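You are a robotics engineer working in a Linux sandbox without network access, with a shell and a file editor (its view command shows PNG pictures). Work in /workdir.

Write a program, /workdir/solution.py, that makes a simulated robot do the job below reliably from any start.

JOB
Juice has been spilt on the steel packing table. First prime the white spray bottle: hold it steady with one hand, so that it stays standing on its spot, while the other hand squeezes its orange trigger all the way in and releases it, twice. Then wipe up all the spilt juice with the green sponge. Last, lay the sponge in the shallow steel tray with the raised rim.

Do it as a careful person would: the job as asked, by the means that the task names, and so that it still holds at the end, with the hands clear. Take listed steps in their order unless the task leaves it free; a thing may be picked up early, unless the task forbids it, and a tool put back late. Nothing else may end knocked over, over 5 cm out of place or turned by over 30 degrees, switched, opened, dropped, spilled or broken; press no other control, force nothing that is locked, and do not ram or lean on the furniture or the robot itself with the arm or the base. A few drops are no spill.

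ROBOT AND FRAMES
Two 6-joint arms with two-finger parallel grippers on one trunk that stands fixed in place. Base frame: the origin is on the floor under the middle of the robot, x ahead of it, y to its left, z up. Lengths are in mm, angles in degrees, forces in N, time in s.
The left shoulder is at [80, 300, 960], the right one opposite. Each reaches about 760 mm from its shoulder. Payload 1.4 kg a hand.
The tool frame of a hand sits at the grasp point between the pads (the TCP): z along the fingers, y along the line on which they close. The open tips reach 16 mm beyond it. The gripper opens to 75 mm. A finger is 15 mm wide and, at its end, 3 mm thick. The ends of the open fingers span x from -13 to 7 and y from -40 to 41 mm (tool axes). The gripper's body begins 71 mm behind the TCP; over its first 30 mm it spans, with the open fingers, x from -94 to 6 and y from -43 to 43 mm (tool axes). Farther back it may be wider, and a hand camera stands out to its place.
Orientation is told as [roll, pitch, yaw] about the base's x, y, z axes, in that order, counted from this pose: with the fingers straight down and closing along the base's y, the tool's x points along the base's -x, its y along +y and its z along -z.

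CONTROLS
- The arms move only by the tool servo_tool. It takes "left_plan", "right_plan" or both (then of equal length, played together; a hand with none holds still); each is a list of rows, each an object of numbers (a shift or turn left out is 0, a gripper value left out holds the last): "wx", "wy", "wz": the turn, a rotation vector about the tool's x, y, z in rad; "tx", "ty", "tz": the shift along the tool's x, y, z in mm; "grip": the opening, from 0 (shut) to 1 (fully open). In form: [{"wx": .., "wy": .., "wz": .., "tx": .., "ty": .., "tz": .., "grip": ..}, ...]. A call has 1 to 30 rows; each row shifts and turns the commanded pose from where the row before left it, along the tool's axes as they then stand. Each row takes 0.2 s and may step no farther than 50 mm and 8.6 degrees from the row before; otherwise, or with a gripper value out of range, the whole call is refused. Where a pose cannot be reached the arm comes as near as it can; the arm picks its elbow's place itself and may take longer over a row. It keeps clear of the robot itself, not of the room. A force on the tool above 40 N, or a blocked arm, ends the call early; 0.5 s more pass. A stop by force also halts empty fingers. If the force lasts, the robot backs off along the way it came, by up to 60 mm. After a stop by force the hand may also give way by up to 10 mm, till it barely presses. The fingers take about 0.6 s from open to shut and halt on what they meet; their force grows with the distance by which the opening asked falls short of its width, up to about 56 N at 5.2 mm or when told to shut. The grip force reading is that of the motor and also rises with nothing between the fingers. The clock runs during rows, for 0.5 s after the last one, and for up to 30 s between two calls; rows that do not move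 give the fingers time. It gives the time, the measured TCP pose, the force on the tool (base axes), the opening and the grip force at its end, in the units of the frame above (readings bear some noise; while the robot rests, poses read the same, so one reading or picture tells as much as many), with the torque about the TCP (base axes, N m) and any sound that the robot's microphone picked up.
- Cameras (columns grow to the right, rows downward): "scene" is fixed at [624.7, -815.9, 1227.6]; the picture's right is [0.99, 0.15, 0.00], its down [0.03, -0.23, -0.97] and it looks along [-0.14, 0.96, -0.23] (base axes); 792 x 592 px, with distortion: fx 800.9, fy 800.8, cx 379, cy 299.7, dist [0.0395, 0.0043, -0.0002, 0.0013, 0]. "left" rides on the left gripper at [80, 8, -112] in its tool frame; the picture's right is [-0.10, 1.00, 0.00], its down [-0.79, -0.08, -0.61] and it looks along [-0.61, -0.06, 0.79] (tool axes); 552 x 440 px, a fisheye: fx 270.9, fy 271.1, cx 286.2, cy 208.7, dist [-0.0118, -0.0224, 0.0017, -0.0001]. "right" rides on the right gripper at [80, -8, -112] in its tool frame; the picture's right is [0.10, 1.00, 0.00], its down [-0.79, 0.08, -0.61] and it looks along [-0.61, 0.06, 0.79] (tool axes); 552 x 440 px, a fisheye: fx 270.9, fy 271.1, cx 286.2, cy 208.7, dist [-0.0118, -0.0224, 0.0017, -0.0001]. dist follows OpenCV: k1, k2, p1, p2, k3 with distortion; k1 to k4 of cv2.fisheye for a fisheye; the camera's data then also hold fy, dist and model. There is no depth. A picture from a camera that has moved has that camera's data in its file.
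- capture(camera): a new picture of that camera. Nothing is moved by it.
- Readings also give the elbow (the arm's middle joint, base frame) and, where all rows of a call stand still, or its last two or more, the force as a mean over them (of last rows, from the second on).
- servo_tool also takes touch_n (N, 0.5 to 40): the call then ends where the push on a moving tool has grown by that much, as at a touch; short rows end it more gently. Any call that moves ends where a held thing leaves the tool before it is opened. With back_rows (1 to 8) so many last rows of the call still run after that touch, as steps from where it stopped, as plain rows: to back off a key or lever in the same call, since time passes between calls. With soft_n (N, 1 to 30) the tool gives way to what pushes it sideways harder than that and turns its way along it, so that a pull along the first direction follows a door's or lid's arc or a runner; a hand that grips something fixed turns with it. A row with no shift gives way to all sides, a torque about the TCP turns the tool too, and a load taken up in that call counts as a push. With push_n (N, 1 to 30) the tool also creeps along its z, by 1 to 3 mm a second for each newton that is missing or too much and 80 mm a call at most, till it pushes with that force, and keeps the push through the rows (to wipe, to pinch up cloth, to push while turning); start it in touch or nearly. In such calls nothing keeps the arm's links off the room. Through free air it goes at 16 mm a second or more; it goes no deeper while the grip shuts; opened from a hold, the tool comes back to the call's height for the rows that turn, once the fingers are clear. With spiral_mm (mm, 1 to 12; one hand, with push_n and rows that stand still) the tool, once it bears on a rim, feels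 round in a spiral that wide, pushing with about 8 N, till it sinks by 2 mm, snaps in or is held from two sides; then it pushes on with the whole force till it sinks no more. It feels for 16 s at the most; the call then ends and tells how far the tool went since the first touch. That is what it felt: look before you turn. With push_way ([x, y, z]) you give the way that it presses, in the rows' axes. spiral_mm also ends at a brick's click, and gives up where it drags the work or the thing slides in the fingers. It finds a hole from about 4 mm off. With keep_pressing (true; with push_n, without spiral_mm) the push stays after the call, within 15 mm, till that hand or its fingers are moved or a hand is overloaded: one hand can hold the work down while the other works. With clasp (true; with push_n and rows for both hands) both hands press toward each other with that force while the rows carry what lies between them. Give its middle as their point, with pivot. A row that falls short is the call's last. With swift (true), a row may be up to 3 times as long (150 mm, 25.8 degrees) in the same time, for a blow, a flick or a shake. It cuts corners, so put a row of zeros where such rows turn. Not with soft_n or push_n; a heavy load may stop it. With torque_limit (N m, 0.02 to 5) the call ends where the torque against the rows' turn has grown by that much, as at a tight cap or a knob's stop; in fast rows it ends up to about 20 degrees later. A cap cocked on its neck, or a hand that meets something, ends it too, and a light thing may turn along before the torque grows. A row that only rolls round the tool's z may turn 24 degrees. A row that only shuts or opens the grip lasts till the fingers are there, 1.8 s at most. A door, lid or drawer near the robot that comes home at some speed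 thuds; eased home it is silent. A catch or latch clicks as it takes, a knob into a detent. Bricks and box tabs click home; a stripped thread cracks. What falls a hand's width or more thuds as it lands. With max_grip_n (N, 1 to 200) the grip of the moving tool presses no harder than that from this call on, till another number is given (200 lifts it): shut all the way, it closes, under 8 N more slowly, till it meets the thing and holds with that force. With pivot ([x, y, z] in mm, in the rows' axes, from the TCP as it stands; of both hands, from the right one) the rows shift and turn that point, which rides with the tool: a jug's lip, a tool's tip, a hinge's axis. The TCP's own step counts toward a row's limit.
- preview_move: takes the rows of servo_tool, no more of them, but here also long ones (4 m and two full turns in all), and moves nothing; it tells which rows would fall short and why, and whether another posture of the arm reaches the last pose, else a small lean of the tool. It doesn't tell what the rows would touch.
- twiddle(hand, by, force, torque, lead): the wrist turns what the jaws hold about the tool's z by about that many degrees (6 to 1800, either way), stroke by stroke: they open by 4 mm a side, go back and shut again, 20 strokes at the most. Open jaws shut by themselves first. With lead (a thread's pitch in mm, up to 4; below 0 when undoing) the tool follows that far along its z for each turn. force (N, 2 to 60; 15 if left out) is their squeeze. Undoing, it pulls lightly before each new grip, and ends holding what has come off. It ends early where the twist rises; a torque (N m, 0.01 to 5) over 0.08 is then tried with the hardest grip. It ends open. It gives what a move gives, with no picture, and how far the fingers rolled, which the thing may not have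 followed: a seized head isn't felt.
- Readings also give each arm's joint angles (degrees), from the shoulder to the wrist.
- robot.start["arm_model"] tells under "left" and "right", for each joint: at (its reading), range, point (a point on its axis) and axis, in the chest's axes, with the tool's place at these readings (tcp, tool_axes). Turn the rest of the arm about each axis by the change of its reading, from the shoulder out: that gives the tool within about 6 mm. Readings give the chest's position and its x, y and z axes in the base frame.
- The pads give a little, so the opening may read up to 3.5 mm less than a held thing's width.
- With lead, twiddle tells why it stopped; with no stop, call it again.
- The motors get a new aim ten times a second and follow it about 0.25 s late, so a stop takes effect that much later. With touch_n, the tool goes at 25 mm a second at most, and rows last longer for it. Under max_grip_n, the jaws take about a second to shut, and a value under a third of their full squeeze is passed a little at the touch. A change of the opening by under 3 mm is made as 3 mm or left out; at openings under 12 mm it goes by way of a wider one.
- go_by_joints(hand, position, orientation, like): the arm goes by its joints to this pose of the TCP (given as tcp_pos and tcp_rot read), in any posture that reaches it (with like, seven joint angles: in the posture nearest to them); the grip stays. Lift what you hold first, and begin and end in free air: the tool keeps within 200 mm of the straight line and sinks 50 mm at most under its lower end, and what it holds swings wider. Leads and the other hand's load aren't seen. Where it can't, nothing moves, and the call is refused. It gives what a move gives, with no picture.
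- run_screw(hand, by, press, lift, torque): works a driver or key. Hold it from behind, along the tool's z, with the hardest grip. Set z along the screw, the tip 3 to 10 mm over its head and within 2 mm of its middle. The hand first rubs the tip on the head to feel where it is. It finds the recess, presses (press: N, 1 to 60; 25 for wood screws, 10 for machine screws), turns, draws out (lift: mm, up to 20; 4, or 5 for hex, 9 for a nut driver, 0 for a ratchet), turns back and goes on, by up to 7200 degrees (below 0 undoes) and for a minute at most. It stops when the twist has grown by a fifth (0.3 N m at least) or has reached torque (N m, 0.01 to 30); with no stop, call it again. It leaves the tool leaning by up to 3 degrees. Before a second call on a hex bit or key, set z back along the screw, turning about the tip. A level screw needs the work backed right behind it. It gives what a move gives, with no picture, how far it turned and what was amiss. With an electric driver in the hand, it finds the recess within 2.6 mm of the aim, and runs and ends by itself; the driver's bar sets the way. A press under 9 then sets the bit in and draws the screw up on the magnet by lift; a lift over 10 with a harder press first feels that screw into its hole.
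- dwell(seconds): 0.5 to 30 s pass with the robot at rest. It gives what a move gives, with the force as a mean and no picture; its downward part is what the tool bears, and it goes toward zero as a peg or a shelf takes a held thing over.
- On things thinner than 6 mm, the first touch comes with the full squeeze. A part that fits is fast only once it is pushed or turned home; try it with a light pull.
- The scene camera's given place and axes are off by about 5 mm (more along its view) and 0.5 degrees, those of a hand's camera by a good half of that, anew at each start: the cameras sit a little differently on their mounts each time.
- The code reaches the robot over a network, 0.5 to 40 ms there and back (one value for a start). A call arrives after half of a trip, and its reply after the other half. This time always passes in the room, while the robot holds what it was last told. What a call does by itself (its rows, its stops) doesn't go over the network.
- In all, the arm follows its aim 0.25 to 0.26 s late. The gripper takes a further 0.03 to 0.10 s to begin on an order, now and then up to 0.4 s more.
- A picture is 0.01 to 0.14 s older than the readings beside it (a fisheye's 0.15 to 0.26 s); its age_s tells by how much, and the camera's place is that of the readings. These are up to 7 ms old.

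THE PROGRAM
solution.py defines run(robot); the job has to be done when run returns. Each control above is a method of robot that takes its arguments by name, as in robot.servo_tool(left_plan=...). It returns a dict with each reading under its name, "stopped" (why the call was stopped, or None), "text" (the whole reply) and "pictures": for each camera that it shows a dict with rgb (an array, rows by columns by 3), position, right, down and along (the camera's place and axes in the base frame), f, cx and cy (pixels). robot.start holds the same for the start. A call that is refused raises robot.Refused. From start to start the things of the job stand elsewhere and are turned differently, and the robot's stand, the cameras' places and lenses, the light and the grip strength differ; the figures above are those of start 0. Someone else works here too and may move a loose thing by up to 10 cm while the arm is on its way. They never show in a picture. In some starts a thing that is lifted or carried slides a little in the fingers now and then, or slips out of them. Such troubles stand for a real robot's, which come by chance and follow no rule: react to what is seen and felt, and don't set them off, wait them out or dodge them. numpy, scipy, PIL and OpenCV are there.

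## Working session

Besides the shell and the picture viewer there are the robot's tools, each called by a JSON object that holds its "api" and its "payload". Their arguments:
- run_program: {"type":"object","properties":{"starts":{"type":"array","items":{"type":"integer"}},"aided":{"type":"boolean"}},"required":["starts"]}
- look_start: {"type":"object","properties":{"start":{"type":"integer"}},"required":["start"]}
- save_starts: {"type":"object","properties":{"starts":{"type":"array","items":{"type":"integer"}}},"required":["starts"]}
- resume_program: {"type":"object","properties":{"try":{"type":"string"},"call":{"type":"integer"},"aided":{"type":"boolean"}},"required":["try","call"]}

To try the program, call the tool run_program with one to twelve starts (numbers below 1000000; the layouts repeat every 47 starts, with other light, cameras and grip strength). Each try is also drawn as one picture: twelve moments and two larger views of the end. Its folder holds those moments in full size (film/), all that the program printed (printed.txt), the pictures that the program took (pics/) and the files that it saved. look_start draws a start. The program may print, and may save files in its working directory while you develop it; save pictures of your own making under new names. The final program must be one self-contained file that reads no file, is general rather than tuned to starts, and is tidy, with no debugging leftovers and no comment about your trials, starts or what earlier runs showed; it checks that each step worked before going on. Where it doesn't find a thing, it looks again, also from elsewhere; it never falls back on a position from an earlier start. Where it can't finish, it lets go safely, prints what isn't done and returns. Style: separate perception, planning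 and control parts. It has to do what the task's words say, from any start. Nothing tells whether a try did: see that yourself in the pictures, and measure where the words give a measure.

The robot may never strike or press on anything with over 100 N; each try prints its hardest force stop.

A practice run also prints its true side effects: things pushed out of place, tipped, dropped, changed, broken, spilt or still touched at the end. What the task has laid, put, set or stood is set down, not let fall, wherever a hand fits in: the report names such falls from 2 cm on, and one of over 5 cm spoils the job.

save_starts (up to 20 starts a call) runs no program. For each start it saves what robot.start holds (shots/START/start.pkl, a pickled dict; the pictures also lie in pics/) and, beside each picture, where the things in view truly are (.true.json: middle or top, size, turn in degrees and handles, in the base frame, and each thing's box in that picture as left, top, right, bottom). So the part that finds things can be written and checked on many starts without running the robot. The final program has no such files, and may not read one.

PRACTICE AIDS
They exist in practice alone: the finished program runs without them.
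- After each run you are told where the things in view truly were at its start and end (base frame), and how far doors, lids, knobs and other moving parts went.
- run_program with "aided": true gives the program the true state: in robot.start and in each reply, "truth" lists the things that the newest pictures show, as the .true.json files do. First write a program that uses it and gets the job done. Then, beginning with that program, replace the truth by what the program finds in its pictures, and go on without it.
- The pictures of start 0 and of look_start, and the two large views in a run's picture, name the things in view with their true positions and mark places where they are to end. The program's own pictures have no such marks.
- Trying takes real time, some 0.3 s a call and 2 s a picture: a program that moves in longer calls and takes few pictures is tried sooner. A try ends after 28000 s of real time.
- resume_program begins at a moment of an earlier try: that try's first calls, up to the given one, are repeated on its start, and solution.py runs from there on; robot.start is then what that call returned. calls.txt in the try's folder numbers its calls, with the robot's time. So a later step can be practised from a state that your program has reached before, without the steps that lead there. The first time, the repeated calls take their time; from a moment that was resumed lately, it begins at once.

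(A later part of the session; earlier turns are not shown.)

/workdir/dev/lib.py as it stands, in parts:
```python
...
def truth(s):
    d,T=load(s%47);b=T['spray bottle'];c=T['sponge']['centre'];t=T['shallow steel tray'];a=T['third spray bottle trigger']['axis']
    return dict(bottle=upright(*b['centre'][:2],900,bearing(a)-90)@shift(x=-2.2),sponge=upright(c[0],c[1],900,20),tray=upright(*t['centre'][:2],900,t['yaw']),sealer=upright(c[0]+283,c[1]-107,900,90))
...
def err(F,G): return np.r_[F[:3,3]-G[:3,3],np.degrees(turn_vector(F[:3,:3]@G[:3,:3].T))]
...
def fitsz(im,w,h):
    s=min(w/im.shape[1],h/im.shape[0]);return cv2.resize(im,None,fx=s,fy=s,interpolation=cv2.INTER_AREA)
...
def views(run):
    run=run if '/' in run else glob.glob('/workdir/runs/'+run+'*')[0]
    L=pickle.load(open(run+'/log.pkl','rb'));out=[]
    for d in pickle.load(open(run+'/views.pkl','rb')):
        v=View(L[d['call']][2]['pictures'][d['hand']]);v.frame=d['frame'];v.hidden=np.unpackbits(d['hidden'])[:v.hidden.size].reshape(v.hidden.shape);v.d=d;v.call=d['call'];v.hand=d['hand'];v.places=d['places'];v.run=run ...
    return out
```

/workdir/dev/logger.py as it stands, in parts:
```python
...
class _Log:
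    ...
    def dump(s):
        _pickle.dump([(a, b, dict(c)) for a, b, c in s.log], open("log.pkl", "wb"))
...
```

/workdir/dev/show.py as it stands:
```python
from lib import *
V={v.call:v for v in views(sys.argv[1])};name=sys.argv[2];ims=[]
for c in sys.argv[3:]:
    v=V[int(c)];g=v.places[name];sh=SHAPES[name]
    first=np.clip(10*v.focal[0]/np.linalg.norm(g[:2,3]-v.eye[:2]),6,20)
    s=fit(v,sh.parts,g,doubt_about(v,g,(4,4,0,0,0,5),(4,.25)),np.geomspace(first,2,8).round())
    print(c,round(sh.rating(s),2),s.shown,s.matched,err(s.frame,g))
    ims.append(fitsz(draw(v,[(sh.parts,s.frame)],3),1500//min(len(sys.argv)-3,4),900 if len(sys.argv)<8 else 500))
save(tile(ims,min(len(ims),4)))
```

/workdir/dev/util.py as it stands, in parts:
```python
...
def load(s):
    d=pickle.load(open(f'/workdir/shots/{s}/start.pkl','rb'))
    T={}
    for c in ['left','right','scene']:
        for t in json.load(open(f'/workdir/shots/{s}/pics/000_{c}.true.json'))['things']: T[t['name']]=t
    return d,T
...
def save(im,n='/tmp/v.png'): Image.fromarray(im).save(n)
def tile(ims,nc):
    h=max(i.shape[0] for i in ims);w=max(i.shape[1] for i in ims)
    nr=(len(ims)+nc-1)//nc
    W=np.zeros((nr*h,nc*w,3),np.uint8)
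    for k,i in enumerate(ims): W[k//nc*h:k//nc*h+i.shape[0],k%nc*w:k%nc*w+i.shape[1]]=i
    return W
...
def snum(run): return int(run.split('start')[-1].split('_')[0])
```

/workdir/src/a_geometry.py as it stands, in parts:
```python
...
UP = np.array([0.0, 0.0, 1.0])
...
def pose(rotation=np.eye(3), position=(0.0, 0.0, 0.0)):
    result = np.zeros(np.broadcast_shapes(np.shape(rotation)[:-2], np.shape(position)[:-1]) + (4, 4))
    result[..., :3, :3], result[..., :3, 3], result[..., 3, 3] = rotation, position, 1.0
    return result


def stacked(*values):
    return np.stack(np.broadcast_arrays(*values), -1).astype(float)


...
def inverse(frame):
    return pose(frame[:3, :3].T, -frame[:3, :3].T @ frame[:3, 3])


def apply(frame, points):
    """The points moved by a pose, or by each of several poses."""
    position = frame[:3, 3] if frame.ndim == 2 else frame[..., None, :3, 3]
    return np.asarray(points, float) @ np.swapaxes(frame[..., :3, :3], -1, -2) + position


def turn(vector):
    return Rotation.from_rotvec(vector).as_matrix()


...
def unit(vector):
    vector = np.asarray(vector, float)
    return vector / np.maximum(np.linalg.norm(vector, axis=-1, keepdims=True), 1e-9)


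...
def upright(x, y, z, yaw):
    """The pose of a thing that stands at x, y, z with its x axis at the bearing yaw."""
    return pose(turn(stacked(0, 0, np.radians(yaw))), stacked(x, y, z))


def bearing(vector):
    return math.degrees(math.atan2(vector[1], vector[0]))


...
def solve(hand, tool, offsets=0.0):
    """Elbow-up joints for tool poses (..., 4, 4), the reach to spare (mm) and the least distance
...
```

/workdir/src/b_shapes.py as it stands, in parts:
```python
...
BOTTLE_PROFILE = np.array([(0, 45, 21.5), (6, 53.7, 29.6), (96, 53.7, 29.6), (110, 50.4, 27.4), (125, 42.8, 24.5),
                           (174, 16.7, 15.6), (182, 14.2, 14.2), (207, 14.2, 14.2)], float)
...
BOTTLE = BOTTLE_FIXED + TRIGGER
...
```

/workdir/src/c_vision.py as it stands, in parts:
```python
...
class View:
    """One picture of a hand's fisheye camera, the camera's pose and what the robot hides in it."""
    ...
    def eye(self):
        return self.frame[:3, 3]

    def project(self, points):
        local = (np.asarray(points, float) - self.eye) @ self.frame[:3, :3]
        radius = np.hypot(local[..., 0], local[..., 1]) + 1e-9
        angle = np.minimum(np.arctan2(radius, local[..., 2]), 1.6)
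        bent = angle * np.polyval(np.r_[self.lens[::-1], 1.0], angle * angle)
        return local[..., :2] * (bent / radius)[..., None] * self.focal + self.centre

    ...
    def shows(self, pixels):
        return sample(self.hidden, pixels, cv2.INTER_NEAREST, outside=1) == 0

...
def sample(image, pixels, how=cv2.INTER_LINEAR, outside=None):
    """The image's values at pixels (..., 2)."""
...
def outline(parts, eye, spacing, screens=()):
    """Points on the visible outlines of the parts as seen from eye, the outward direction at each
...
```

{"api": "run_program", "payload": {"starts": [143,144,146,147,150,152,154,160]}}

```text
start 143: the program ran to its end; ended at 339 s after 205 calls; force stops 0; side effects: none; picture: runs/013_start143/film.png
truly, at the start (base frame, mm): spray bottle middle [604.0, 131.0, 1035.0], turned 10.0 degrees; third spray bottle trigger middle [567.0, 124.0, 1125.0], turned to -0.0 degrees (shut 0.0, open 20.0); sponge middle [480.0, 80.0, 915.0]; shallow steel tray middle [631.0, -234.0, 911.0], turned 176.0 degrees; label scale print button middle [614.0, -538.0, 919.0], slid to -0.0 (shut 0.0, open 3.0); label scale tare button middle [614.0, -572.0, 919.0], slid to -0.0 (shut 0.0, open 3.0)
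truly, at the end (base frame, mm): spray bottle middle [604.0, 131.0, 1035.0], turned 10.0 degrees; third spray bottle trigger middle [568.0, 124.0, 1125.0], turned to -0.0 degrees (shut 0.0, open 20.0); sponge middle [606.0, -229.0, 919.0]; shallow steel tray middle [631.0, -234.0, 911.0], turned 176.0 degrees; bag sealer bar middle [763.0, -27.0, 1019.0], turned to 22.0 degrees (shut 0.0, open 22.0)
truly, parts that move: third spray bottle trigger turns from 0 (shut) to 20 (open) degrees: -0 at the start, -0 to 20 on the way, -0 at the end; label scale print button slides from 0 (shut) to 3 (open) mm: -0 at the start, -0 to -0 on the way, -0 at the end; label scale tare button slides from 0 (shut) to 3 (open) mm: -0 at the start, -0 to -0 on the way, -0 at the end; bag sealer bar turns from 0 (shut) to 22 (open) degrees: 22 at the start, 22 to 22 on the way, 22 at the end; stopcock turns from 90 (shut) to 0 (open) degrees: 0 at the start, 0 to 0 on the way, 0 at the end; label scale pan slides from 0 (shut) to 9 (open) mm: 0.2 at the start, 0.2 to 0.2 on the way, 0.2 at the end
priming the bottle: the hand has not closed on the bottle
priming the bottle: the hand has not closed on the bottle
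Done.
cpu 92.5 calls 206

start 144: the program ran to its end; ended at 166 s after 46 calls; force stops 0; side effects: none; picture: runs/013_start144/film.png
truly, at the start (base frame, mm): spray bottle middle [651.0, 142.0, 1035.0], turned -140.0 degrees; third spray bottle trigger middle [679.0, 165.0, 1125.0], turned to -0.0 degrees (shut 0.0, open 20.0); sponge middle [430.0, 130.0, 915.0]; shallow steel tray middle [529.0, -197.0, 911.0], turned -1.0 degrees; label scale print button middle [562.0, -488.0, 919.0], slid to -0.0 (shut 0.0, open 3.0); label scale tare button middle [562.0, -522.0, 919.0], slid to -0.0 (shut 0.0, open 3.0); label scale middle [672.0, -430.0, 909.0], turned -90.0 degrees; label scale pan middle [696.0, -430.0, 929.0], slid to 0.2 (shut 0.0, open 9.0); bag sealer bar middle [713.0, 23.0, 1019.0], turned to 22.0 degrees (shut 0.0, open 22.0); rye loaf middle [505.0, -700.0, 937.0], turned 20.0 degrees
truly, at the end (base frame, mm): spray bottle middle [651.0, 142.0, 1035.0], turned -140.0 degrees; third spray bottle trigger middle [679.0, 165.0, 1125.0], turned to -0.0 degrees (shut 0.0, open 20.0); sponge middle [430.0, 130.0, 915.0]; shallow steel tray middle [529.0, -197.0, 911.0], turned -1.0 degrees; bag sealer bar middle [713.0, 23.0, 1019.0], turned to 22.0 degrees (shut 0.0, open 22.0); granola pouch middle [995.0, 55.0, 995.0], turned -90.0 degrees
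truly, parts that move: third spray bottle trigger turns from 0 (shut) to 20 (open) degrees: -0 at the start, -0 to -0 on the way, -0 at the end; label scale print button slides from 0 (shut) to 3 (open) mm: -0 at the start, -0 to -0 on the way, -0 at the end; label scale tare button slides from 0 (shut) to 3 (open) mm: -0 at the start, -0 to -0 on the way, -0 at the end; label scale pan slides from 0 (shut) to 9 (open) mm: 0.2 at the start, 0.2 to 0.2 on the way, 0.2 at the end; bag sealer bar turns from 0 (shut) to 22 (open) degrees: 22 at the start, 22 to 22 on the way, 22 at the end; stopcock turns from 90 (shut) to 0 (open) degrees: 0 at the start, 0 to 0 on the way, 0 at the end
priming the bottle: the bottle is not where it was
priming the bottle: the bottle is not where it was
priming the bottle: the bottle is not where it was
priming the bottle: the bottle is not where it was
Not done: priming the bottle, wiping up the juice, laying the sponge in the tray
cpu 102.5 calls 47

start 146: the program ran to its end; ended at 449 s after 298 calls; force stops 0; side effects: none; picture: runs/013_start146/film.png
truly, at the start (base frame, mm): spray bottle middle [665.0, 195.0, 1035.0], turned 146.0 degrees; third spray bottle trigger middle [696.0, 174.0, 1125.0], turned to -0.0 degrees (shut 0.0, open 20.0); sponge middle [530.0, 180.0, 915.0]; shallow steel tray middle [576.0, -115.0, 911.0], turned 1.0 degrees; label scale print button middle [594.0, -438.0, 919.0], slid to -0.0 (shut 0.0, open 3.0); label scale tare button middle [594.0, -472.0, 919.0], slid to -0.0 (shut 0.0, open 3.0); label scale middle [704.0, -380.0, 909.0], turned -90.0 degrees; label scale pan middle [728.0, -380.0, 929.0], slid to 0.2 (shut 0.0, open 9.0); rye loaf middle [537.0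, -650.0, 937.0], turned 20.0 degrees
truly, at the end (base frame, mm): spray bottle middle [664.0, 191.0, 1035.0], turned 145.0 degrees; third spray bottle trigger middle [694.0, 170.0, 1125.0], turned to -0.0 degrees (shut 0.0, open 20.0); sponge middle [516.0, 71.0, 915.0]; shallow steel tray middle [576.0, -115.0, 911.0], turned 1.0 degrees; label scale print button middle [594.0, -438.0, 919.0], slid to -0.0 (shut 0.0, open 3.0); label scale tare button middle [594.0, -472.0, 919.0], slid to -0.0 (shut 0.0, open 3.0); label scale middle [704.0, -380.0, 909.0], turned -90.0 degrees; label scale pan middle [728.0, -380.0, 929.0], slid to 0.2 (shut 0.0, open 9.0)
truly, parts that move: third spray bottle trigger turns from 0 (shut) to 20 (open) degrees: -0 at the start, -0 to 20 on the way, -0 at the end; label scale print button slides from 0 (shut) to 3 (open) mm: -0 at the start, -0 to -0 on the way, -0 at the end; label scale tare button slides from 0 (shut) to 3 (open) mm: -0 at the start, -0 to -0 on the way, -0 at the end; label scale pan slides from 0 (shut) to 9 (open) mm: 0.2 at the start, 0.2 to 0.2 on the way, 0.2 at the end; bag sealer bar turns from 0 (shut) to 22 (open) degrees: 22 at the start, 22 to 22 on the way, 22 at the end
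priming the bottle: the trigger has not gone all the way in
wiping up the juice: no hand can take the sponge to where it is needed
wiping up the juice: there is no clear way for the sponge
wiping up the juice: no hand can take the sponge to where it is needed
wiping up the juice: no hand can take the sponge to where it is needed
Not done: wiping up the juice, laying the sponge in the tray
cpu 117.2 calls 299

start 147: the program ran to its end; ended at 318 s after 189 calls; force stops 0; side effects: none; picture: runs/013_start147/film.png
truly, at the start (base frame, mm): spray bottle middle [635.0, 149.0, 1035.0], turned -172.0 degrees; third spray bottle trigger middle [672.0, 154.0, 1125.0], turned to -0.0 degrees (shut 0.0, open 20.0); sponge middle [480.0, 130.0, 915.0]; shallow steel tray middle [533.0, -191.0, 911.0], turned 164.0 degrees; label scale print button middle [594.0, -488.0, 919.0], slid to -0.0 (shut 0.0, open 3.0); label scale tare button middle [594.0, -522.0, 919.0], slid to -0.0 (shut 0.0, open 3.0); label scale middle [704.0, -430.0, 909.0], turned -90.0 degrees; label scale pan middle [728.0, -430.0, 929.0], slid to 0.2 (shut 0.0, open 9.0)
truly, at the end (base frame, mm): spray bottle middle [638.0, 152.0, 1035.0], turned -171.0 degrees; third spray bottle trigger middle [675.0, 157.0, 1125.0], turned to -0.0 degrees (shut 0.0, open 20.0); sponge middle [516.0, -161.0, 919.0]; shallow steel tray middle [533.0, -191.0, 911.0], turned 164.0 degrees; label scale print button middle [594.0, -488.0, 919.0], slid to -0.0 (shut 0.0, open 3.0); bag sealer bar middle [763.0, 23.0, 1019.0], turned to 22.0 degrees (shut 0.0, open 22.0); label scale tare button middle [594.0, -522.0, 919.0], slid to -0.0 (shut 0.0, open 3.0)
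truly, parts that move: third spray bottle trigger turns from 0 (shut) to 20 (open) degrees: -0 at the start, -0 to 20 on the way, -0 at the end; label scale print button slides from 0 (shut) to 3 (open) mm: -0 at the start, -0 to -0 on the way, -0 at the end; label scale tare button slides from 0 (shut) to 3 (open) mm: -0 at the start, -0 to -0 on the way, -0 at the end; label scale pan slides from 0 (shut) to 9 (open) mm: 0.2 at the start, 0.2 to 0.2 on the way, 0.2 at the end; bag sealer bar turns from 0 (shut) to 22 (open) degrees: 22 at the start, 22 to 22 on the way, 22 at the end; stopcock turns from 90 (shut) to 0 (open) degrees: 0 at the start, 0 to 0 on the way, 0 at the end
priming the bottle: the hand has not closed on the bottle
Done.
cpu 87.6 calls 190

start 150: the program ran to its end; ended at 374 s after 247 calls; force stops 0; side effects: none; picture: runs/013_start150/film.png
truly, at the start (base frame, mm): spray bottle middle [738.0, 58.0, 1035.0], turned 9.0 degrees; third spray bottle trigger middle [701.0, 52.0, 1125.0], turned to -0.0 degrees (shut 0.0, open 20.0); sponge middle [530.0, 80.0, 915.0]; shallow steel tray middle [586.0, -220.0, 911.0], turned -180.0 degrees; label scale print button middle [651.0, -538.0, 919.0], slid to -0.0 (shut 0.0, open 3.0); label scale tare button middle [651.0, -572.0, 919.0], slid to -0.0 (shut 0.0, open 3.0); label scale middle [761.0, -480.0, 909.0], turned -90.0 degrees; label scale pan middle [785.0, -480.0, 929.0], slid to 0.2 (shut 0.0, open 9.0)
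truly, at the end (base frame, mm): spray bottle middle [742.0, 52.0, 1035.0], turned 15.0 degrees; third spray bottle trigger middle [707.0, 43.0, 1125.0], turned to -0.0 degrees (shut 0.0, open 20.0); sponge middle [589.0, -219.0, 919.0]; shallow steel tray middle [586.0, -220.0, 911.0], turned 180.0 degrees
truly, parts that move: third spray bottle trigger turns from 0 (shut) to 20 (open) degrees: -0 at the start, -0 to 20 on the way, -0 at the end; label scale print button slides from 0 (shut) to 3 (open) mm: -0 at the start, -0 to -0 on the way, -0 at the end; label scale tare button slides from 0 (shut) to 3 (open) mm: -0 at the start, -0 to -0 on the way, -0 at the end; label scale pan slides from 0 (shut) to 9 (open) mm: 0.2 at the start, 0.2 to 0.2 on the way, 0.2 at the end; bag sealer bar turns from 0 (shut) to 22 (open) degrees: 22 at the start, 22 to 22 on the way, 22 at the end; stopcock turns from 90 (shut) to 0 (open) degrees: 0 at the start, 0 to 0 on the way, 0 at the end
priming the bottle: the trigger has not gone all the way in
Done.
cpu 89.9 calls 248

start 152: the program ran to its end; ended at 260 s after 162 calls; force stops 0; side effects: none; picture: runs/013_start152/film.png
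truly, at the start (base frame, mm): spray bottle middle [633.0, 159.0, 1035.0], turned 77.0 degrees; third spray bottle trigger middle [625.0, 123.0, 1125.0], turned to -0.0 degrees (shut 0.0, open 20.0); sponge middle [480.0, 130.0, 915.0]; shallow steel tray middle [493.0, -218.0, 911.0], turned -95.0 degrees; label scale print button middle [567.0, -518.0, 919.0], slid to -0.0 (shut 0.0, open 3.0); label scale tare button middle [567.0, -552.0, 919.0], slid to -0.0 (shut 0.0, open 3.0); label scale middle [677.0, -460.0, 909.0], turned -90.0 degrees; label scale pan middle [701.0, -460.0, 929.0], slid to 0.2 (shut 0.0, open 9.0)
truly, at the end (base frame, mm): spray bottle middle [634.0, 158.0, 1035.0], turned 72.0 degrees; third spray bottle trigger middle [623.0, 123.0, 1125.0], turned to -0.0 degrees (shut 0.0, open 20.0); sponge middle [496.0, -214.0, 919.0]; shallow steel tray middle [493.0, -218.0, 911.0], turned -95.0 degrees; label scale print button middle [567.0, -518.0, 919.0], slid to -0.0 (shut 0.0, open 3.0); bag sealer bar middle [763.0, 23.0, 1019.0], turned to 22.0 degrees (shut 0.0, open 22.0)
truly, parts that move: third spray bottle trigger turns from 0 (shut) to 20 (open) degrees: -0 at the start, -0 to 20 on the way, -0 at the end; label scale print button slides from 0 (shut) to 3 (open) mm: -0 at the start, -0 to -0 on the way, -0 at the end; label scale tare button slides from 0 (shut) to 3 (open) mm: -0 at the start, -0 to -0 on the way, -0 at the end; label scale pan slides from 0 (shut) to 9 (open) mm: 0.2 at the start, 0.2 to 0.2 on the way, 0.2 at the end; bag sealer bar turns from 0 (shut) to 22 (open) degrees: 22 at the start, 22 to 22 on the way, 22 at the end; stopcock turns from 90 (shut) to 0 (open) degrees: 0 at the start, 0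 to 0 on the way, 0 at the end
Done.
cpu 67.6 calls 163

start 154: the program ran to its end; ended at 344 s after 233 calls; force stops 0; side effects: table spray was pushed out of place; picture: runs/013_start154/film.png
truly, at the start (base frame, mm): spray bottle middle [667.0, 178.0, 1035.0], turned -84.0 degrees; third spray bottle trigger middle [663.0, 215.0, 1125.0], turned to -0.0 degrees (shut 0.0, open 20.0); sponge middle [530.0, 130.0, 915.0]; shallow steel tray middle [680.0, -205.0, 911.0], turned 3.0 degrees; label scale print button middle [662.0, -488.0, 919.0], slid to -0.0 (shut 0.0, open 3.0); label scale tare button middle [662.0, -522.0, 919.0], slid to -0.0 (shut 0.0, open 3.0); label scale middle [772.0, -430.0, 909.0], turned -90.0 degrees; label scale pan middle [796.0, -430.0, 929.0], slid to 0.2 (shut 0.0, open 9.0)
truly, at the end (base frame, mm): spray bottle middle [665.0, 176.0, 1035.0], turned -41.0 degrees; third spray bottle trigger middle [637.0, 200.0, 1125.0], turned to -0.0 degrees (shut 0.0, open 20.0); sponge middle [530.0, 130.0, 915.0]; shallow steel tray middle [680.0, -205.0, 911.0], turned 3.0 degrees; bag sealer bar middle [813.0, 23.0, 1019.0], turned to 22.0 degrees (shut 0.0, open 22.0); label scale print button middle [662.0, -488.0, 919.0], slid to -0.0 (shut 0.0, open 3.0)
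truly, parts that move: third spray bottle trigger turns from 0 (shut) to 20 (open) degrees: -0 at the start, -0 to 20 on the way, -0 at the end; label scale print button slides from 0 (shut) to 3 (open) mm: -0 at the start, -0 to -0 on the way, -0 at the end; label scale tare button slides from 0 (shut) to 3 (open) mm: -0 at the start, -0 to -0 on the way, -0 at the end; label scale pan slides from 0 (shut) to 9 (open) mm: 0.2 at the start, 0.2 to 0.2 on the way, 0.2 at the end; bag sealer bar turns from 0 (shut) to 22 (open) degrees: 22 at the start, 22 to 22 on the way, 22 at the end; stopcock turns from 90 (shut) to 0 (open) degrees: 0 at the start, 0 to 0 on the way, 0 at the end
priming the bottle: the trigger has not gone all the way in
priming the bottle: the left hand did not get to where it was sent
priming the bottle: there is no clear way for the bottle
priming the bottle: the hand has not closed on the bottle
Not done: priming the bottle, wiping up the juice, laying the sponge in the tray
cpu 91.0 calls 234

start 160: the program ran to its end; ended at 340 s after 227 calls; force stops 0; side effects: none; picture: runs/013_start160/film.png
truly, at the start (base frame, mm): spray bottle middle [653.0, 205.0, 1035.0], turned 166.0 degrees; third spray bottle trigger middle [689.0, 196.0, 1125.0], turned to -0.0 degrees (shut 0.0, open 20.0); sponge middle [530.0, 130.0, 915.0]; shallow steel tray middle [589.0, -210.0, 911.0], turned -172.0 degrees; label scale print button middle [585.0, -488.0, 919.0], slid to -0.0 (shut 0.0, open 3.0); label scale tare button middle [585.0, -522.0, 919.0], slid to -0.0 (shut 0.0, open 3.0); label scale middle [695.0, -430.0, 909.0], turned -90.0 degrees; label scale pan middle [719.0, -430.0, 929.0], slid to 0.2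 (shut 0.0, open 9.0); rye loaf middle [528.0, -700.0, 937.0], turned 20.0 degrees
truly, at the end (base frame, mm): spray bottle middle [648.0, 206.0, 1035.0], turned 165.0 degrees; third spray bottle trigger middle [684.0, 197.0, 1125.0], turned to -0.0 degrees (shut 0.0, open 20.0); sponge middle [596.0, -207.0, 919.0]; shallow steel tray middle [589.0, -210.0, 911.0], turned -172.0 degrees; label scale print button middle [585.0, -488.0, 919.0], slid to -0.0 (shut 0.0, open 3.0); label scale tare button middle [585.0, -522.0, 919.0], slid to -0.0 (shut 0.0, open 3.0)
truly, parts that move: third spray bottle trigger turns from 0 (shut) to 20 (open) degrees: -0 at the start, -0 to 20 on the way, -0 at the end; label scale print button slides from 0 (shut) to 3 (open) mm: -0 at the start, -0 to -0 on the way, -0 at the end; label scale tare button slides from 0 (shut) to 3 (open) mm: -0 at the start, -0 to -0 on the way, -0 at the end; label scale pan slides from 0 (shut) to 9 (open) mm: 0.2 at the start, 0.2 to 0.2 on the way, 0.2 at the end; bag sealer bar turns from 0 (shut) to 22 (open) degrees: 22 at the start, 22 to 22 on the way, 22 at the end
Done.
cpu 77.4 calls 228
```

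```bash
cd /workdir && cat > dev/sum.sh <<'EOF'
#!/bin/sh
# usage: sum.sh run pattern
for d in /workdir/runs/$1*; do echo "== $(basename $d)"; grep -E "$2" $d/log.txt | cut -c1-${3:-135}; done
EOF
chmod +x dev/sum.sh; dev/sum.sh 013 "plan|hold |squeezed|SETBACK priming"
```

```text
== 013_start143
10 22s plan 1.84 right [  3.1   9.3 154.2] [ 7.6  1.2  1.2 -0.8  9. ] [0. 0. 0. 0. 0. 0.]
32 63s SETBACK priming the bottle the hand has not closed on the bottle
38 73s plan 1.95 right [  3.7  11.8 160. ] [ 5.   1.7  0.8 -1.   7.1] [0. 0. 0. 0. 0. 0.]
63 114s SETBACK priming the bottle the hand has not closed on the bottle
69 123s plan 1.84 right [  3.2  10.2 155.6] [ 1.2  0.9  0.6 -0.5  7.5] [0. 0. 0. 0. 0. 0.]
88 156s hold 47.88 55.1 13.9
116 186s squeezed 52.5 45.8
126 196s squeezed 52.5 36.2
== 013_start144
10 24s plan 4.27 right [-26.4  -0.1 123. ] [-9.8 -0.  -0.9  0.4  0.4] [-3.3 -0.4  0.   0.   0.   8.9]
21 59s SETBACK priming the bottle the bottle is not where it was
26 70s plan 4.01 right [-28.5  -0.4 125. ] [-1.8  0.1 -0.1  1.9  4.5] [-6.5  4.   0.   0.   0.   7.1]
31 94s SETBACK priming the bottle the bottle is not where it was
36 105s plan 3.94 right [-27.5   0.2 129.5] [-8.   0.1 -1.4 -0.2  3.3] [-5.4  4.6  0.   0.   0.   6.8]
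39 130s SETBACK priming the bottle the bottle is not where it was
43 139s plan 4.09 right [-25.8  -0.4 123.5] [-9.9  0.1 -1.1  0.2  0.2] [-7.2  3.4  0.   0.   0.   9.6]
46 166s SETBACK priming the bottle the bottle is not where it was
== 013_start146
10 23s plan 8.32 left [-33.9   0.  108.2] [ 9.8  0.1 -8.1  1.9 -3.4] [ -1.9 -10.1   0.    0.    0.  -16.7]
35 73s hold 51.58 52.6 30.9
97 139s squeezed 33.8 43.8
99 141s SETBACK priming the bottle the trigger has not gone all the way in
106 153s plan 2.57 left [-24.4   1.2 125.4] [ 6.   0.1 -8.3  1.3  3.8] [0. 0. 0. 0. 0. 0.]
127 190s hold 47.99 49.8 10.2
151 218s squeezed 48.5 35.9
162 228s squeezed 49.4 39.2
== 013_start147
10 24s plan 5.2 right [ -3.4  -6.4 149.3] [-9.4  2.1 -3.3  2.1  2.1] [0. 0. 0. 0. 0. 0.]
30 63s SETBACK priming the bottle the hand has not closed on the bottle
36 73s plan 5.93 right [ -5.6 -11.3 150.6] [-9.8  2.5 -4.   0.1 -5. ] [0. 0. 0. 0. 0. 0.]
56 106s hold 51.64 60.0 11.0
95 149s squeezed 50.9 44.2
105 159s squeezed 49.4 35.8
== 013_start150
10 23s plan 13.1 right [ 47.4   0.9 253.4] [  3.8   5.7 -10.    4.2  -6.8] [0. 0. 0. 0. 0. 0.]
37 68s hold 24.8 25.2 14.7
71 105s squeezed 46.8 41.0
90 125s squeezed 0.3 0.0
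92 127s SETBACK priming the bottle the trigger has not gone all the way in
99 140s plan 11.07 right [ 47.    0.6 253.5] [  3.1   5.2 -10.    1.7  -4.2] [0. 0. 0. 0. 0. 0.]
130 187s hold 24.75 24.6 13.6
157 217s squeezed 50.1 38.4
== 013_start152
10 23s plan 8.21 right [ 46.9  -1.1 252.1] [ 9.9 -4.1 -7.9 -0.1 -1.7] [0. 0. 0. 0. 0. 0.]
41 73s hold 24.83 25.5 15.2
70 104s squeezed 48.8 48.9
81 115s squeezed 48.1 49.4
== 013_start154
10 22s plan 11.13 right [ -9.4   9.1 167.8] [-4.5 -9.8  2.  -6.2  2.7] [0. 0. 0. 0. 0. 0.]
42 72s hold 32.29 38.9 16.2
66 97s squeezed 47.2 43.8
81 112s squeezed 34.4 43.1
83 114s SETBACK priming the bottle the trigger has not gone all the way in
91 128s plan 9.45 left [ 44.5  -0.1 255.7] [-3.1 -1.8 -9.1 -3.7  1.5] [ 1.  10.5  0.   0.   0.  -1.9]
110 170s hold 24.78 23.9 30.0
118 178s SETBACK priming the bottle the left hand did not get to where it was sent
124 188s plan 7.83 left [ 39.1  -0.  256. ] [-10.   -1.7  -8.2  -2.7  -1.3] [-1.4  9.1  0.   0.   0.  -2.7]
141 225s hold 24.8 23.9 30.4
200 286s squeezed 50.3 53.7
205 297s SETBACK priming the bottle there is no clear way for the bottle
231 340s SETBACK priming the bottle the hand has not closed on the bottle
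== 013_start160
10 22s plan 9.15 left [-34.7   0.6 107.7] [ 7.9  0.1 -6.8 -0.5 -2.8] [-10.5 -21.    0.    0.    0.  -33.4]
42 84s hold 51.51 52.4 29.0
104 152s squeezed 41.3 42.1
118 166s squeezed 42.9 44.4
```

```bash
cd /workdir && head -14 runs/013_start144/log.txt | cut -c1-140; cd dev; python3 show.py 013_start144 bottle 9 10 13
```

```text
6 9s find sealer [0.95, 0.69]
6 9s find sponge [1.0, 1.0]
6 9s tray 0.5813775 [ 532. -188.] 177.0
6 9s spill 1331 [484. -58. 900.] [580.   8. 900.]
10 24s track sealer 0.57 295 [ 3.5  2.5  2.8 -0.3 -0.1 -0.3]
10 24s track sealer 0.69 291 [-4.2 -0.1 -0.3 -0.1  0.   0.6]
10 24s find bottle [0.85, 0.7]
10 24s plan 4.27 right [-26.4  -0.1 123. ] [-9.8 -0.  -0.9  0.4  0.4] [-3.3 -0.4  0.   0.   0.   8.9]
13 52s track bottle 0.52 182 [-5.7 -8.9  1.2 -0.1 -0.1 13.1]
16 54s track bottle 0.4 158 [ 3.5  2.4  1.5 -0.   0.  -0.9]
21 59s track bottle 0.48 116 [-11.1 -18.8   1.4   0.   -0.    4. ]
21 59s find bottle [0.54]
21 59s SETBACK priming the bottle the bottle is not where it was
26 70s track sealer 0.65 208 [-0.9 -3.6  0.4 -0.2  0.  -0.5]Traceback (most recent call last):
  File "/workdir/dev/show.py", line 4, in <module>
    v=V[int(c)];g=v.places[name];sh=SHAPES[name]
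                  ~~~~~~~~^^^^^^
KeyError: 'bottle'
```

View /tmp/v.png

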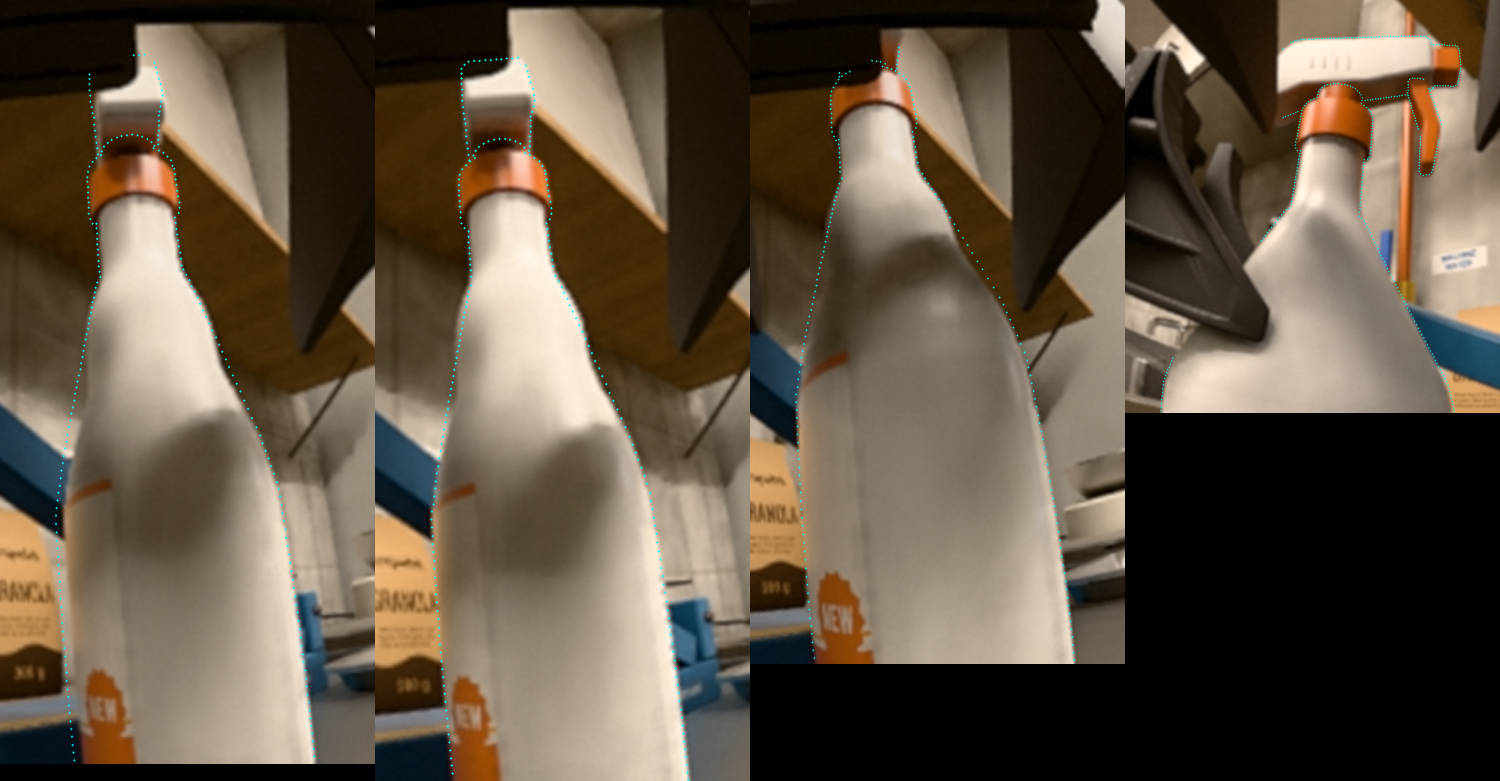

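```bash
cd /workdir/dev && cat > near.py <<'EOF'
from lib import *
out=[]
for run in sorted(glob.glob('/workdir/runs/01[2-9]_*')):
    G=truth(snum(run))['bottle'];seen=[]
    for v in views(run):
        if 'bottle' not in v.places: continue
        g=v.places['bottle'];e=apply(inverse(g),v.eye);d=np.hypot(*e[:2])
        if d>260 or unit(g[:3,3]+150*UP-v.eye)@v.frame[:3,2]<0.75 or abs(err(g,G)[5])>12: continue
        if any(np.linalg.norm(e-s)<25 for s in seen): continue
        seen.append(e);v.g=upright(*g[:3,3],bearing(G[:3,0]));v.colours=None;out.append(v.__dict__)
        print(run[-12:],v.call,v.hand[0],int(d),int(bearing(e)),int(e[2]),end=' | ')
pickle.dump(out,open('/tmp/near.pkl','wb'));print(len(out))
EOF
python3 near.py
```

```text
s/012_start0 36 r 166 85 64 | s/012_start0 42 r 127 85 69 | s/012_start0 49 r 97 83 80 | /012_start10 13 r 227 -177 63 | /012_start10 16 r 184 -177 56 | /012_start10 26 r 153 -176 54 | /012_start10 39 l 204 81 128 | /012_start10 43 l 164 77 127 | /012_start10 51 l 130 75 126 | /012_start29 13 l 237 176 70 | /012_start29 17 l 197 175 59 | /012_start29 26 l 162 175 55 | /012_start29 37 r 202 -79 108 | /012_start29 43 r 161 -77 111 | /012_start29 55 r 129 -74 112 | 013_start143 13 r 188 72 58 | 013_start143 15 r 156 73 57 | 013_start143 26 r 122 74 61 | 013_start143 90 l 213 -84 151 | 013_start143 94 l 173 -84 142 | 013_start143 106 l 143 -83 140 | 013_start143 187 r 256 27 93 | 013_start143 192 r 258 27 58 | 013_start144 13 r 226 -177 63 | 013_start144 16 r 188 -177 58 | 013_start146 13 l 242 178 70 | 013_start146 16 l 201 177 56 | 013_start146 27 l 171 177 54 | 013_start146 192 l 230 171 59 | 013_start147 13 r 191 -116 53 | 013_start147 15 r 157 -115 54 | 013_start147 24 r 121 -113 57 | 013_start147 58 l 184 92 100 | 013_start147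 66 l 153 90 96 | 013_start147 75 l 129 89 100 | 013_start147 87 l 105 85 101 | 013_start150 39 l 158 -72 57 | 013_start150 47 l 121 -74 65 | 013_start150 57 l 88 -75 80 | 013_start152 43 l 155 -103 59 | 013_start152 48 l 118 -101 77 | 013_start152 58 l 83 -100 86 | 013_start154 13 r 185 135 44 | 013_start154 17 r 144 137 48 | 013_start154 27 r 117 135 60 | 013_start154 44 l 215 54 167 | 013_start154 49 l 172 54 157 | 013_start154 56 l 142 54 152 | 013_start160 13 l 241 174 71 | 013_start160 18 l 204 175 62 | 013_start160 29 l 171 174 54 | 51
```

```bash
cd /workdir/dev && cat > shape2.py <<'EOF'
from lib import *
VS=[]
for d in pickle.load(open('/tmp/near.pkl','rb')):
    v=View.__new__(View);v.__dict__=d;v.lg=np.log(cv2.GaussianBlur(v.rgb.astype(np.float32),(0,0),.7)+30);VS.append(v)
Z=np.array([6,50,90,100,110,120,130,140,150,160,168,175,182,207.])
A0=np.interp(Z,BOTTLE_PROFILE[:,0],BOTTLE_PROFILE[:,1]);B0=np.interp(Z,BOTTLE_PROFILE[:,0],BOTTLE_PROFILE[:,2]);NZ=[100,140,175]
p=np.r_[A0,B0,2.6,2.35,2.1];p0=p.copy();K=len(Z)
def surf(p,th,z):
    n=np.interp(z,NZ,p[2*K:]);c,s=np.cos(th),np.sin(th);r=(abs(c)**n+abs(s)**n)**(-1/n)
    return stacked(np.interp(z,Z,p[:K])*r*c,np.interp(z,Z,p[K:2*K])*r*s,z)
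def sil(p,eye):
    z,th=np.meshgrid(np.arange(10,198,2.),np.radians(np.arange(0,360,1.)),indexing='ij')
    P=surf(p,th,z);N=unit(np.cross(surf(p,th+1e-3,z)-P,surf(p,th,z+1.5)-surf(p,th,z-1.5)));f=(N*(P-eye)).sum(-1);m=f*np.roll(f,1,1)<0
    return th[m],z[m],P[m],N[m]
def edges(v,P,N,reach):
    px=v.project(P);tan=unit(v.project(P+.1*np.cross(N,unit(P-v.eye)))-px);d=(v.project(P+.1*N)-px)*10;n=unit(d-tan*(d*tan).sum(1,keepdims=True));k=(d*n).sum(1)
    st=np.arange(-12,12.01,.25);pr=sample(v.lg,px[:,None]+st[:,None]*n[:,None]);g=np.linalg.norm(pr[:,8:]-pr[:,:-8],axis=2);st=st[4:-4]
    pk=(g>=np.roll(g,1,1))&(g>np.roll(g,-1,1));mer=pk*np.minimum(g,.5)*np.exp(-.5*(st/k[:,None]/reach)**2);b=mer.argmax(1)
    return st[b]/k,np.clip((mer.max(1)-.05)/.15,0,1)*v.shows(px)
for it,reach in enumerate([2.5,2.5,2,2,1.5,1.5,1.2,1.2,1,1,1,1]):
    H=np.zeros((len(p)+6*len(VS),)*2);b=np.zeros(len(H));R=[]
    for i,v in enumerate(VS):
        if it==0: v.x=np.zeros(6)
        F=v.g@pose(turn(v.x[3:]),v.x[:3]);eye=apply(inverse(F),v.eye);th,z,P,N=sil(p,eye)
        D=np.column_stack([((surf(p+1e-3*e,th,z)-P)*N).sum(1)*1e3 for e in np.eye(len(p))])
        Q,M,o=outline(BOTTLE,eye,1.5);Q,M=Q[o>=2],M[o>=2];P=np.vstack([P,Q]);N=np.vstack([N,M]);D=np.vstack([D,np.zeros((len(Q),len(p)))])
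        r,w=edges(v,apply(F,P),N@F[:3,:3].T,reach);w=w/(1+(r/reach)**2)**2;J=np.hstack([D,N,np.cross(P,N)]);ix=np.r_[:len(p),len(p)+6*i:len(p)+6*i+6]
        H[np.ix_(ix,ix)]+=J.T*w@J;b[ix]+=J.T@(w*r);R+=list(abs(r[w>.1]));pr=1/np.r_[6,6,6,.006,.006,.015]**2;H[ix[-6:],ix[-6:]]+=pr;b[ix[-6:]]-=pr*v.x;v.P=apply(F,P)
    pr=np.r_[np.full(2*K,1/3.**2),np.full(3,1/.5**2)];H[range(len(p)),range(len(p))]+=pr;b[:len(p)]-=pr*(p-p0)
    s=np.linalg.solve(H,b);p+=s[:len(p)]
    for i,v in enumerate(VS): v.x+=s[len(p)+6*i:][:6]
    print(it,len(R),round(np.median(R),2),end=';')
print();print(Z);print(p[:K]);print(p[K:2*K]);print(p[2*K:]*10);print(A0);print(B0)
ims=[]
for i in (4,11,16,24,30,44,7,20):
    v=VS[i];im=cv2.resize(v.rgb,None,fx=3,fy=3,interpolation=cv2.INTER_CUBIC);px=v.project(v.P);px=px[v.shows(px)]
    for x,y in px: cv2.circle(im,(int(round(x*3+1)),int(round(y*3+1))),1,(0,255,255),-1)
    lo=np.maximum(px.min(0)-12,0).astype(int)*3;hi=(px.max(0)+12).astype(int)*3;ims.append(fitsz(im[lo[1]:hi[1],lo[0]:hi[0]][::-1,::-1],380,540))
save(tile(ims,4))
EOF
python3 shape2.py
```

```text
0 10719 1.12;1 11658 0.68;2 11729 0.43;3 11919 0.38;4 11637 0.32;5 11694 0.28;6 11404 0.25;7 11446 0.24;8 11162 0.23;9 11192 0.23;10 11203 0.23;11 11190 0.23;
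[  6.  50.  90. 100. 110. 120. 130. 140. 150. 160. 168. 175. 182. 207.]
[52.4 53.7 53.5 52.5 49.8 44.8 39.6 34.  28.8 23.5 19.4 16.  14.1 13.5]
[29.6 29.9 29.5 29.  27.4 24.8 21.8 20.5 20.9 20.5 18.7 16.2 14.3 13.6]
[24.7 24.6 19.2]
[53.7 53.7 53.7 52.8 50.4 45.3 40.1 34.8 29.5 24.2 19.9 16.4 14.2 14.2]
[29.6 29.6 29.6 29.  27.4 25.5 23.6 21.8 20.  18.1 16.7 15.4 14.2 14.2]
```

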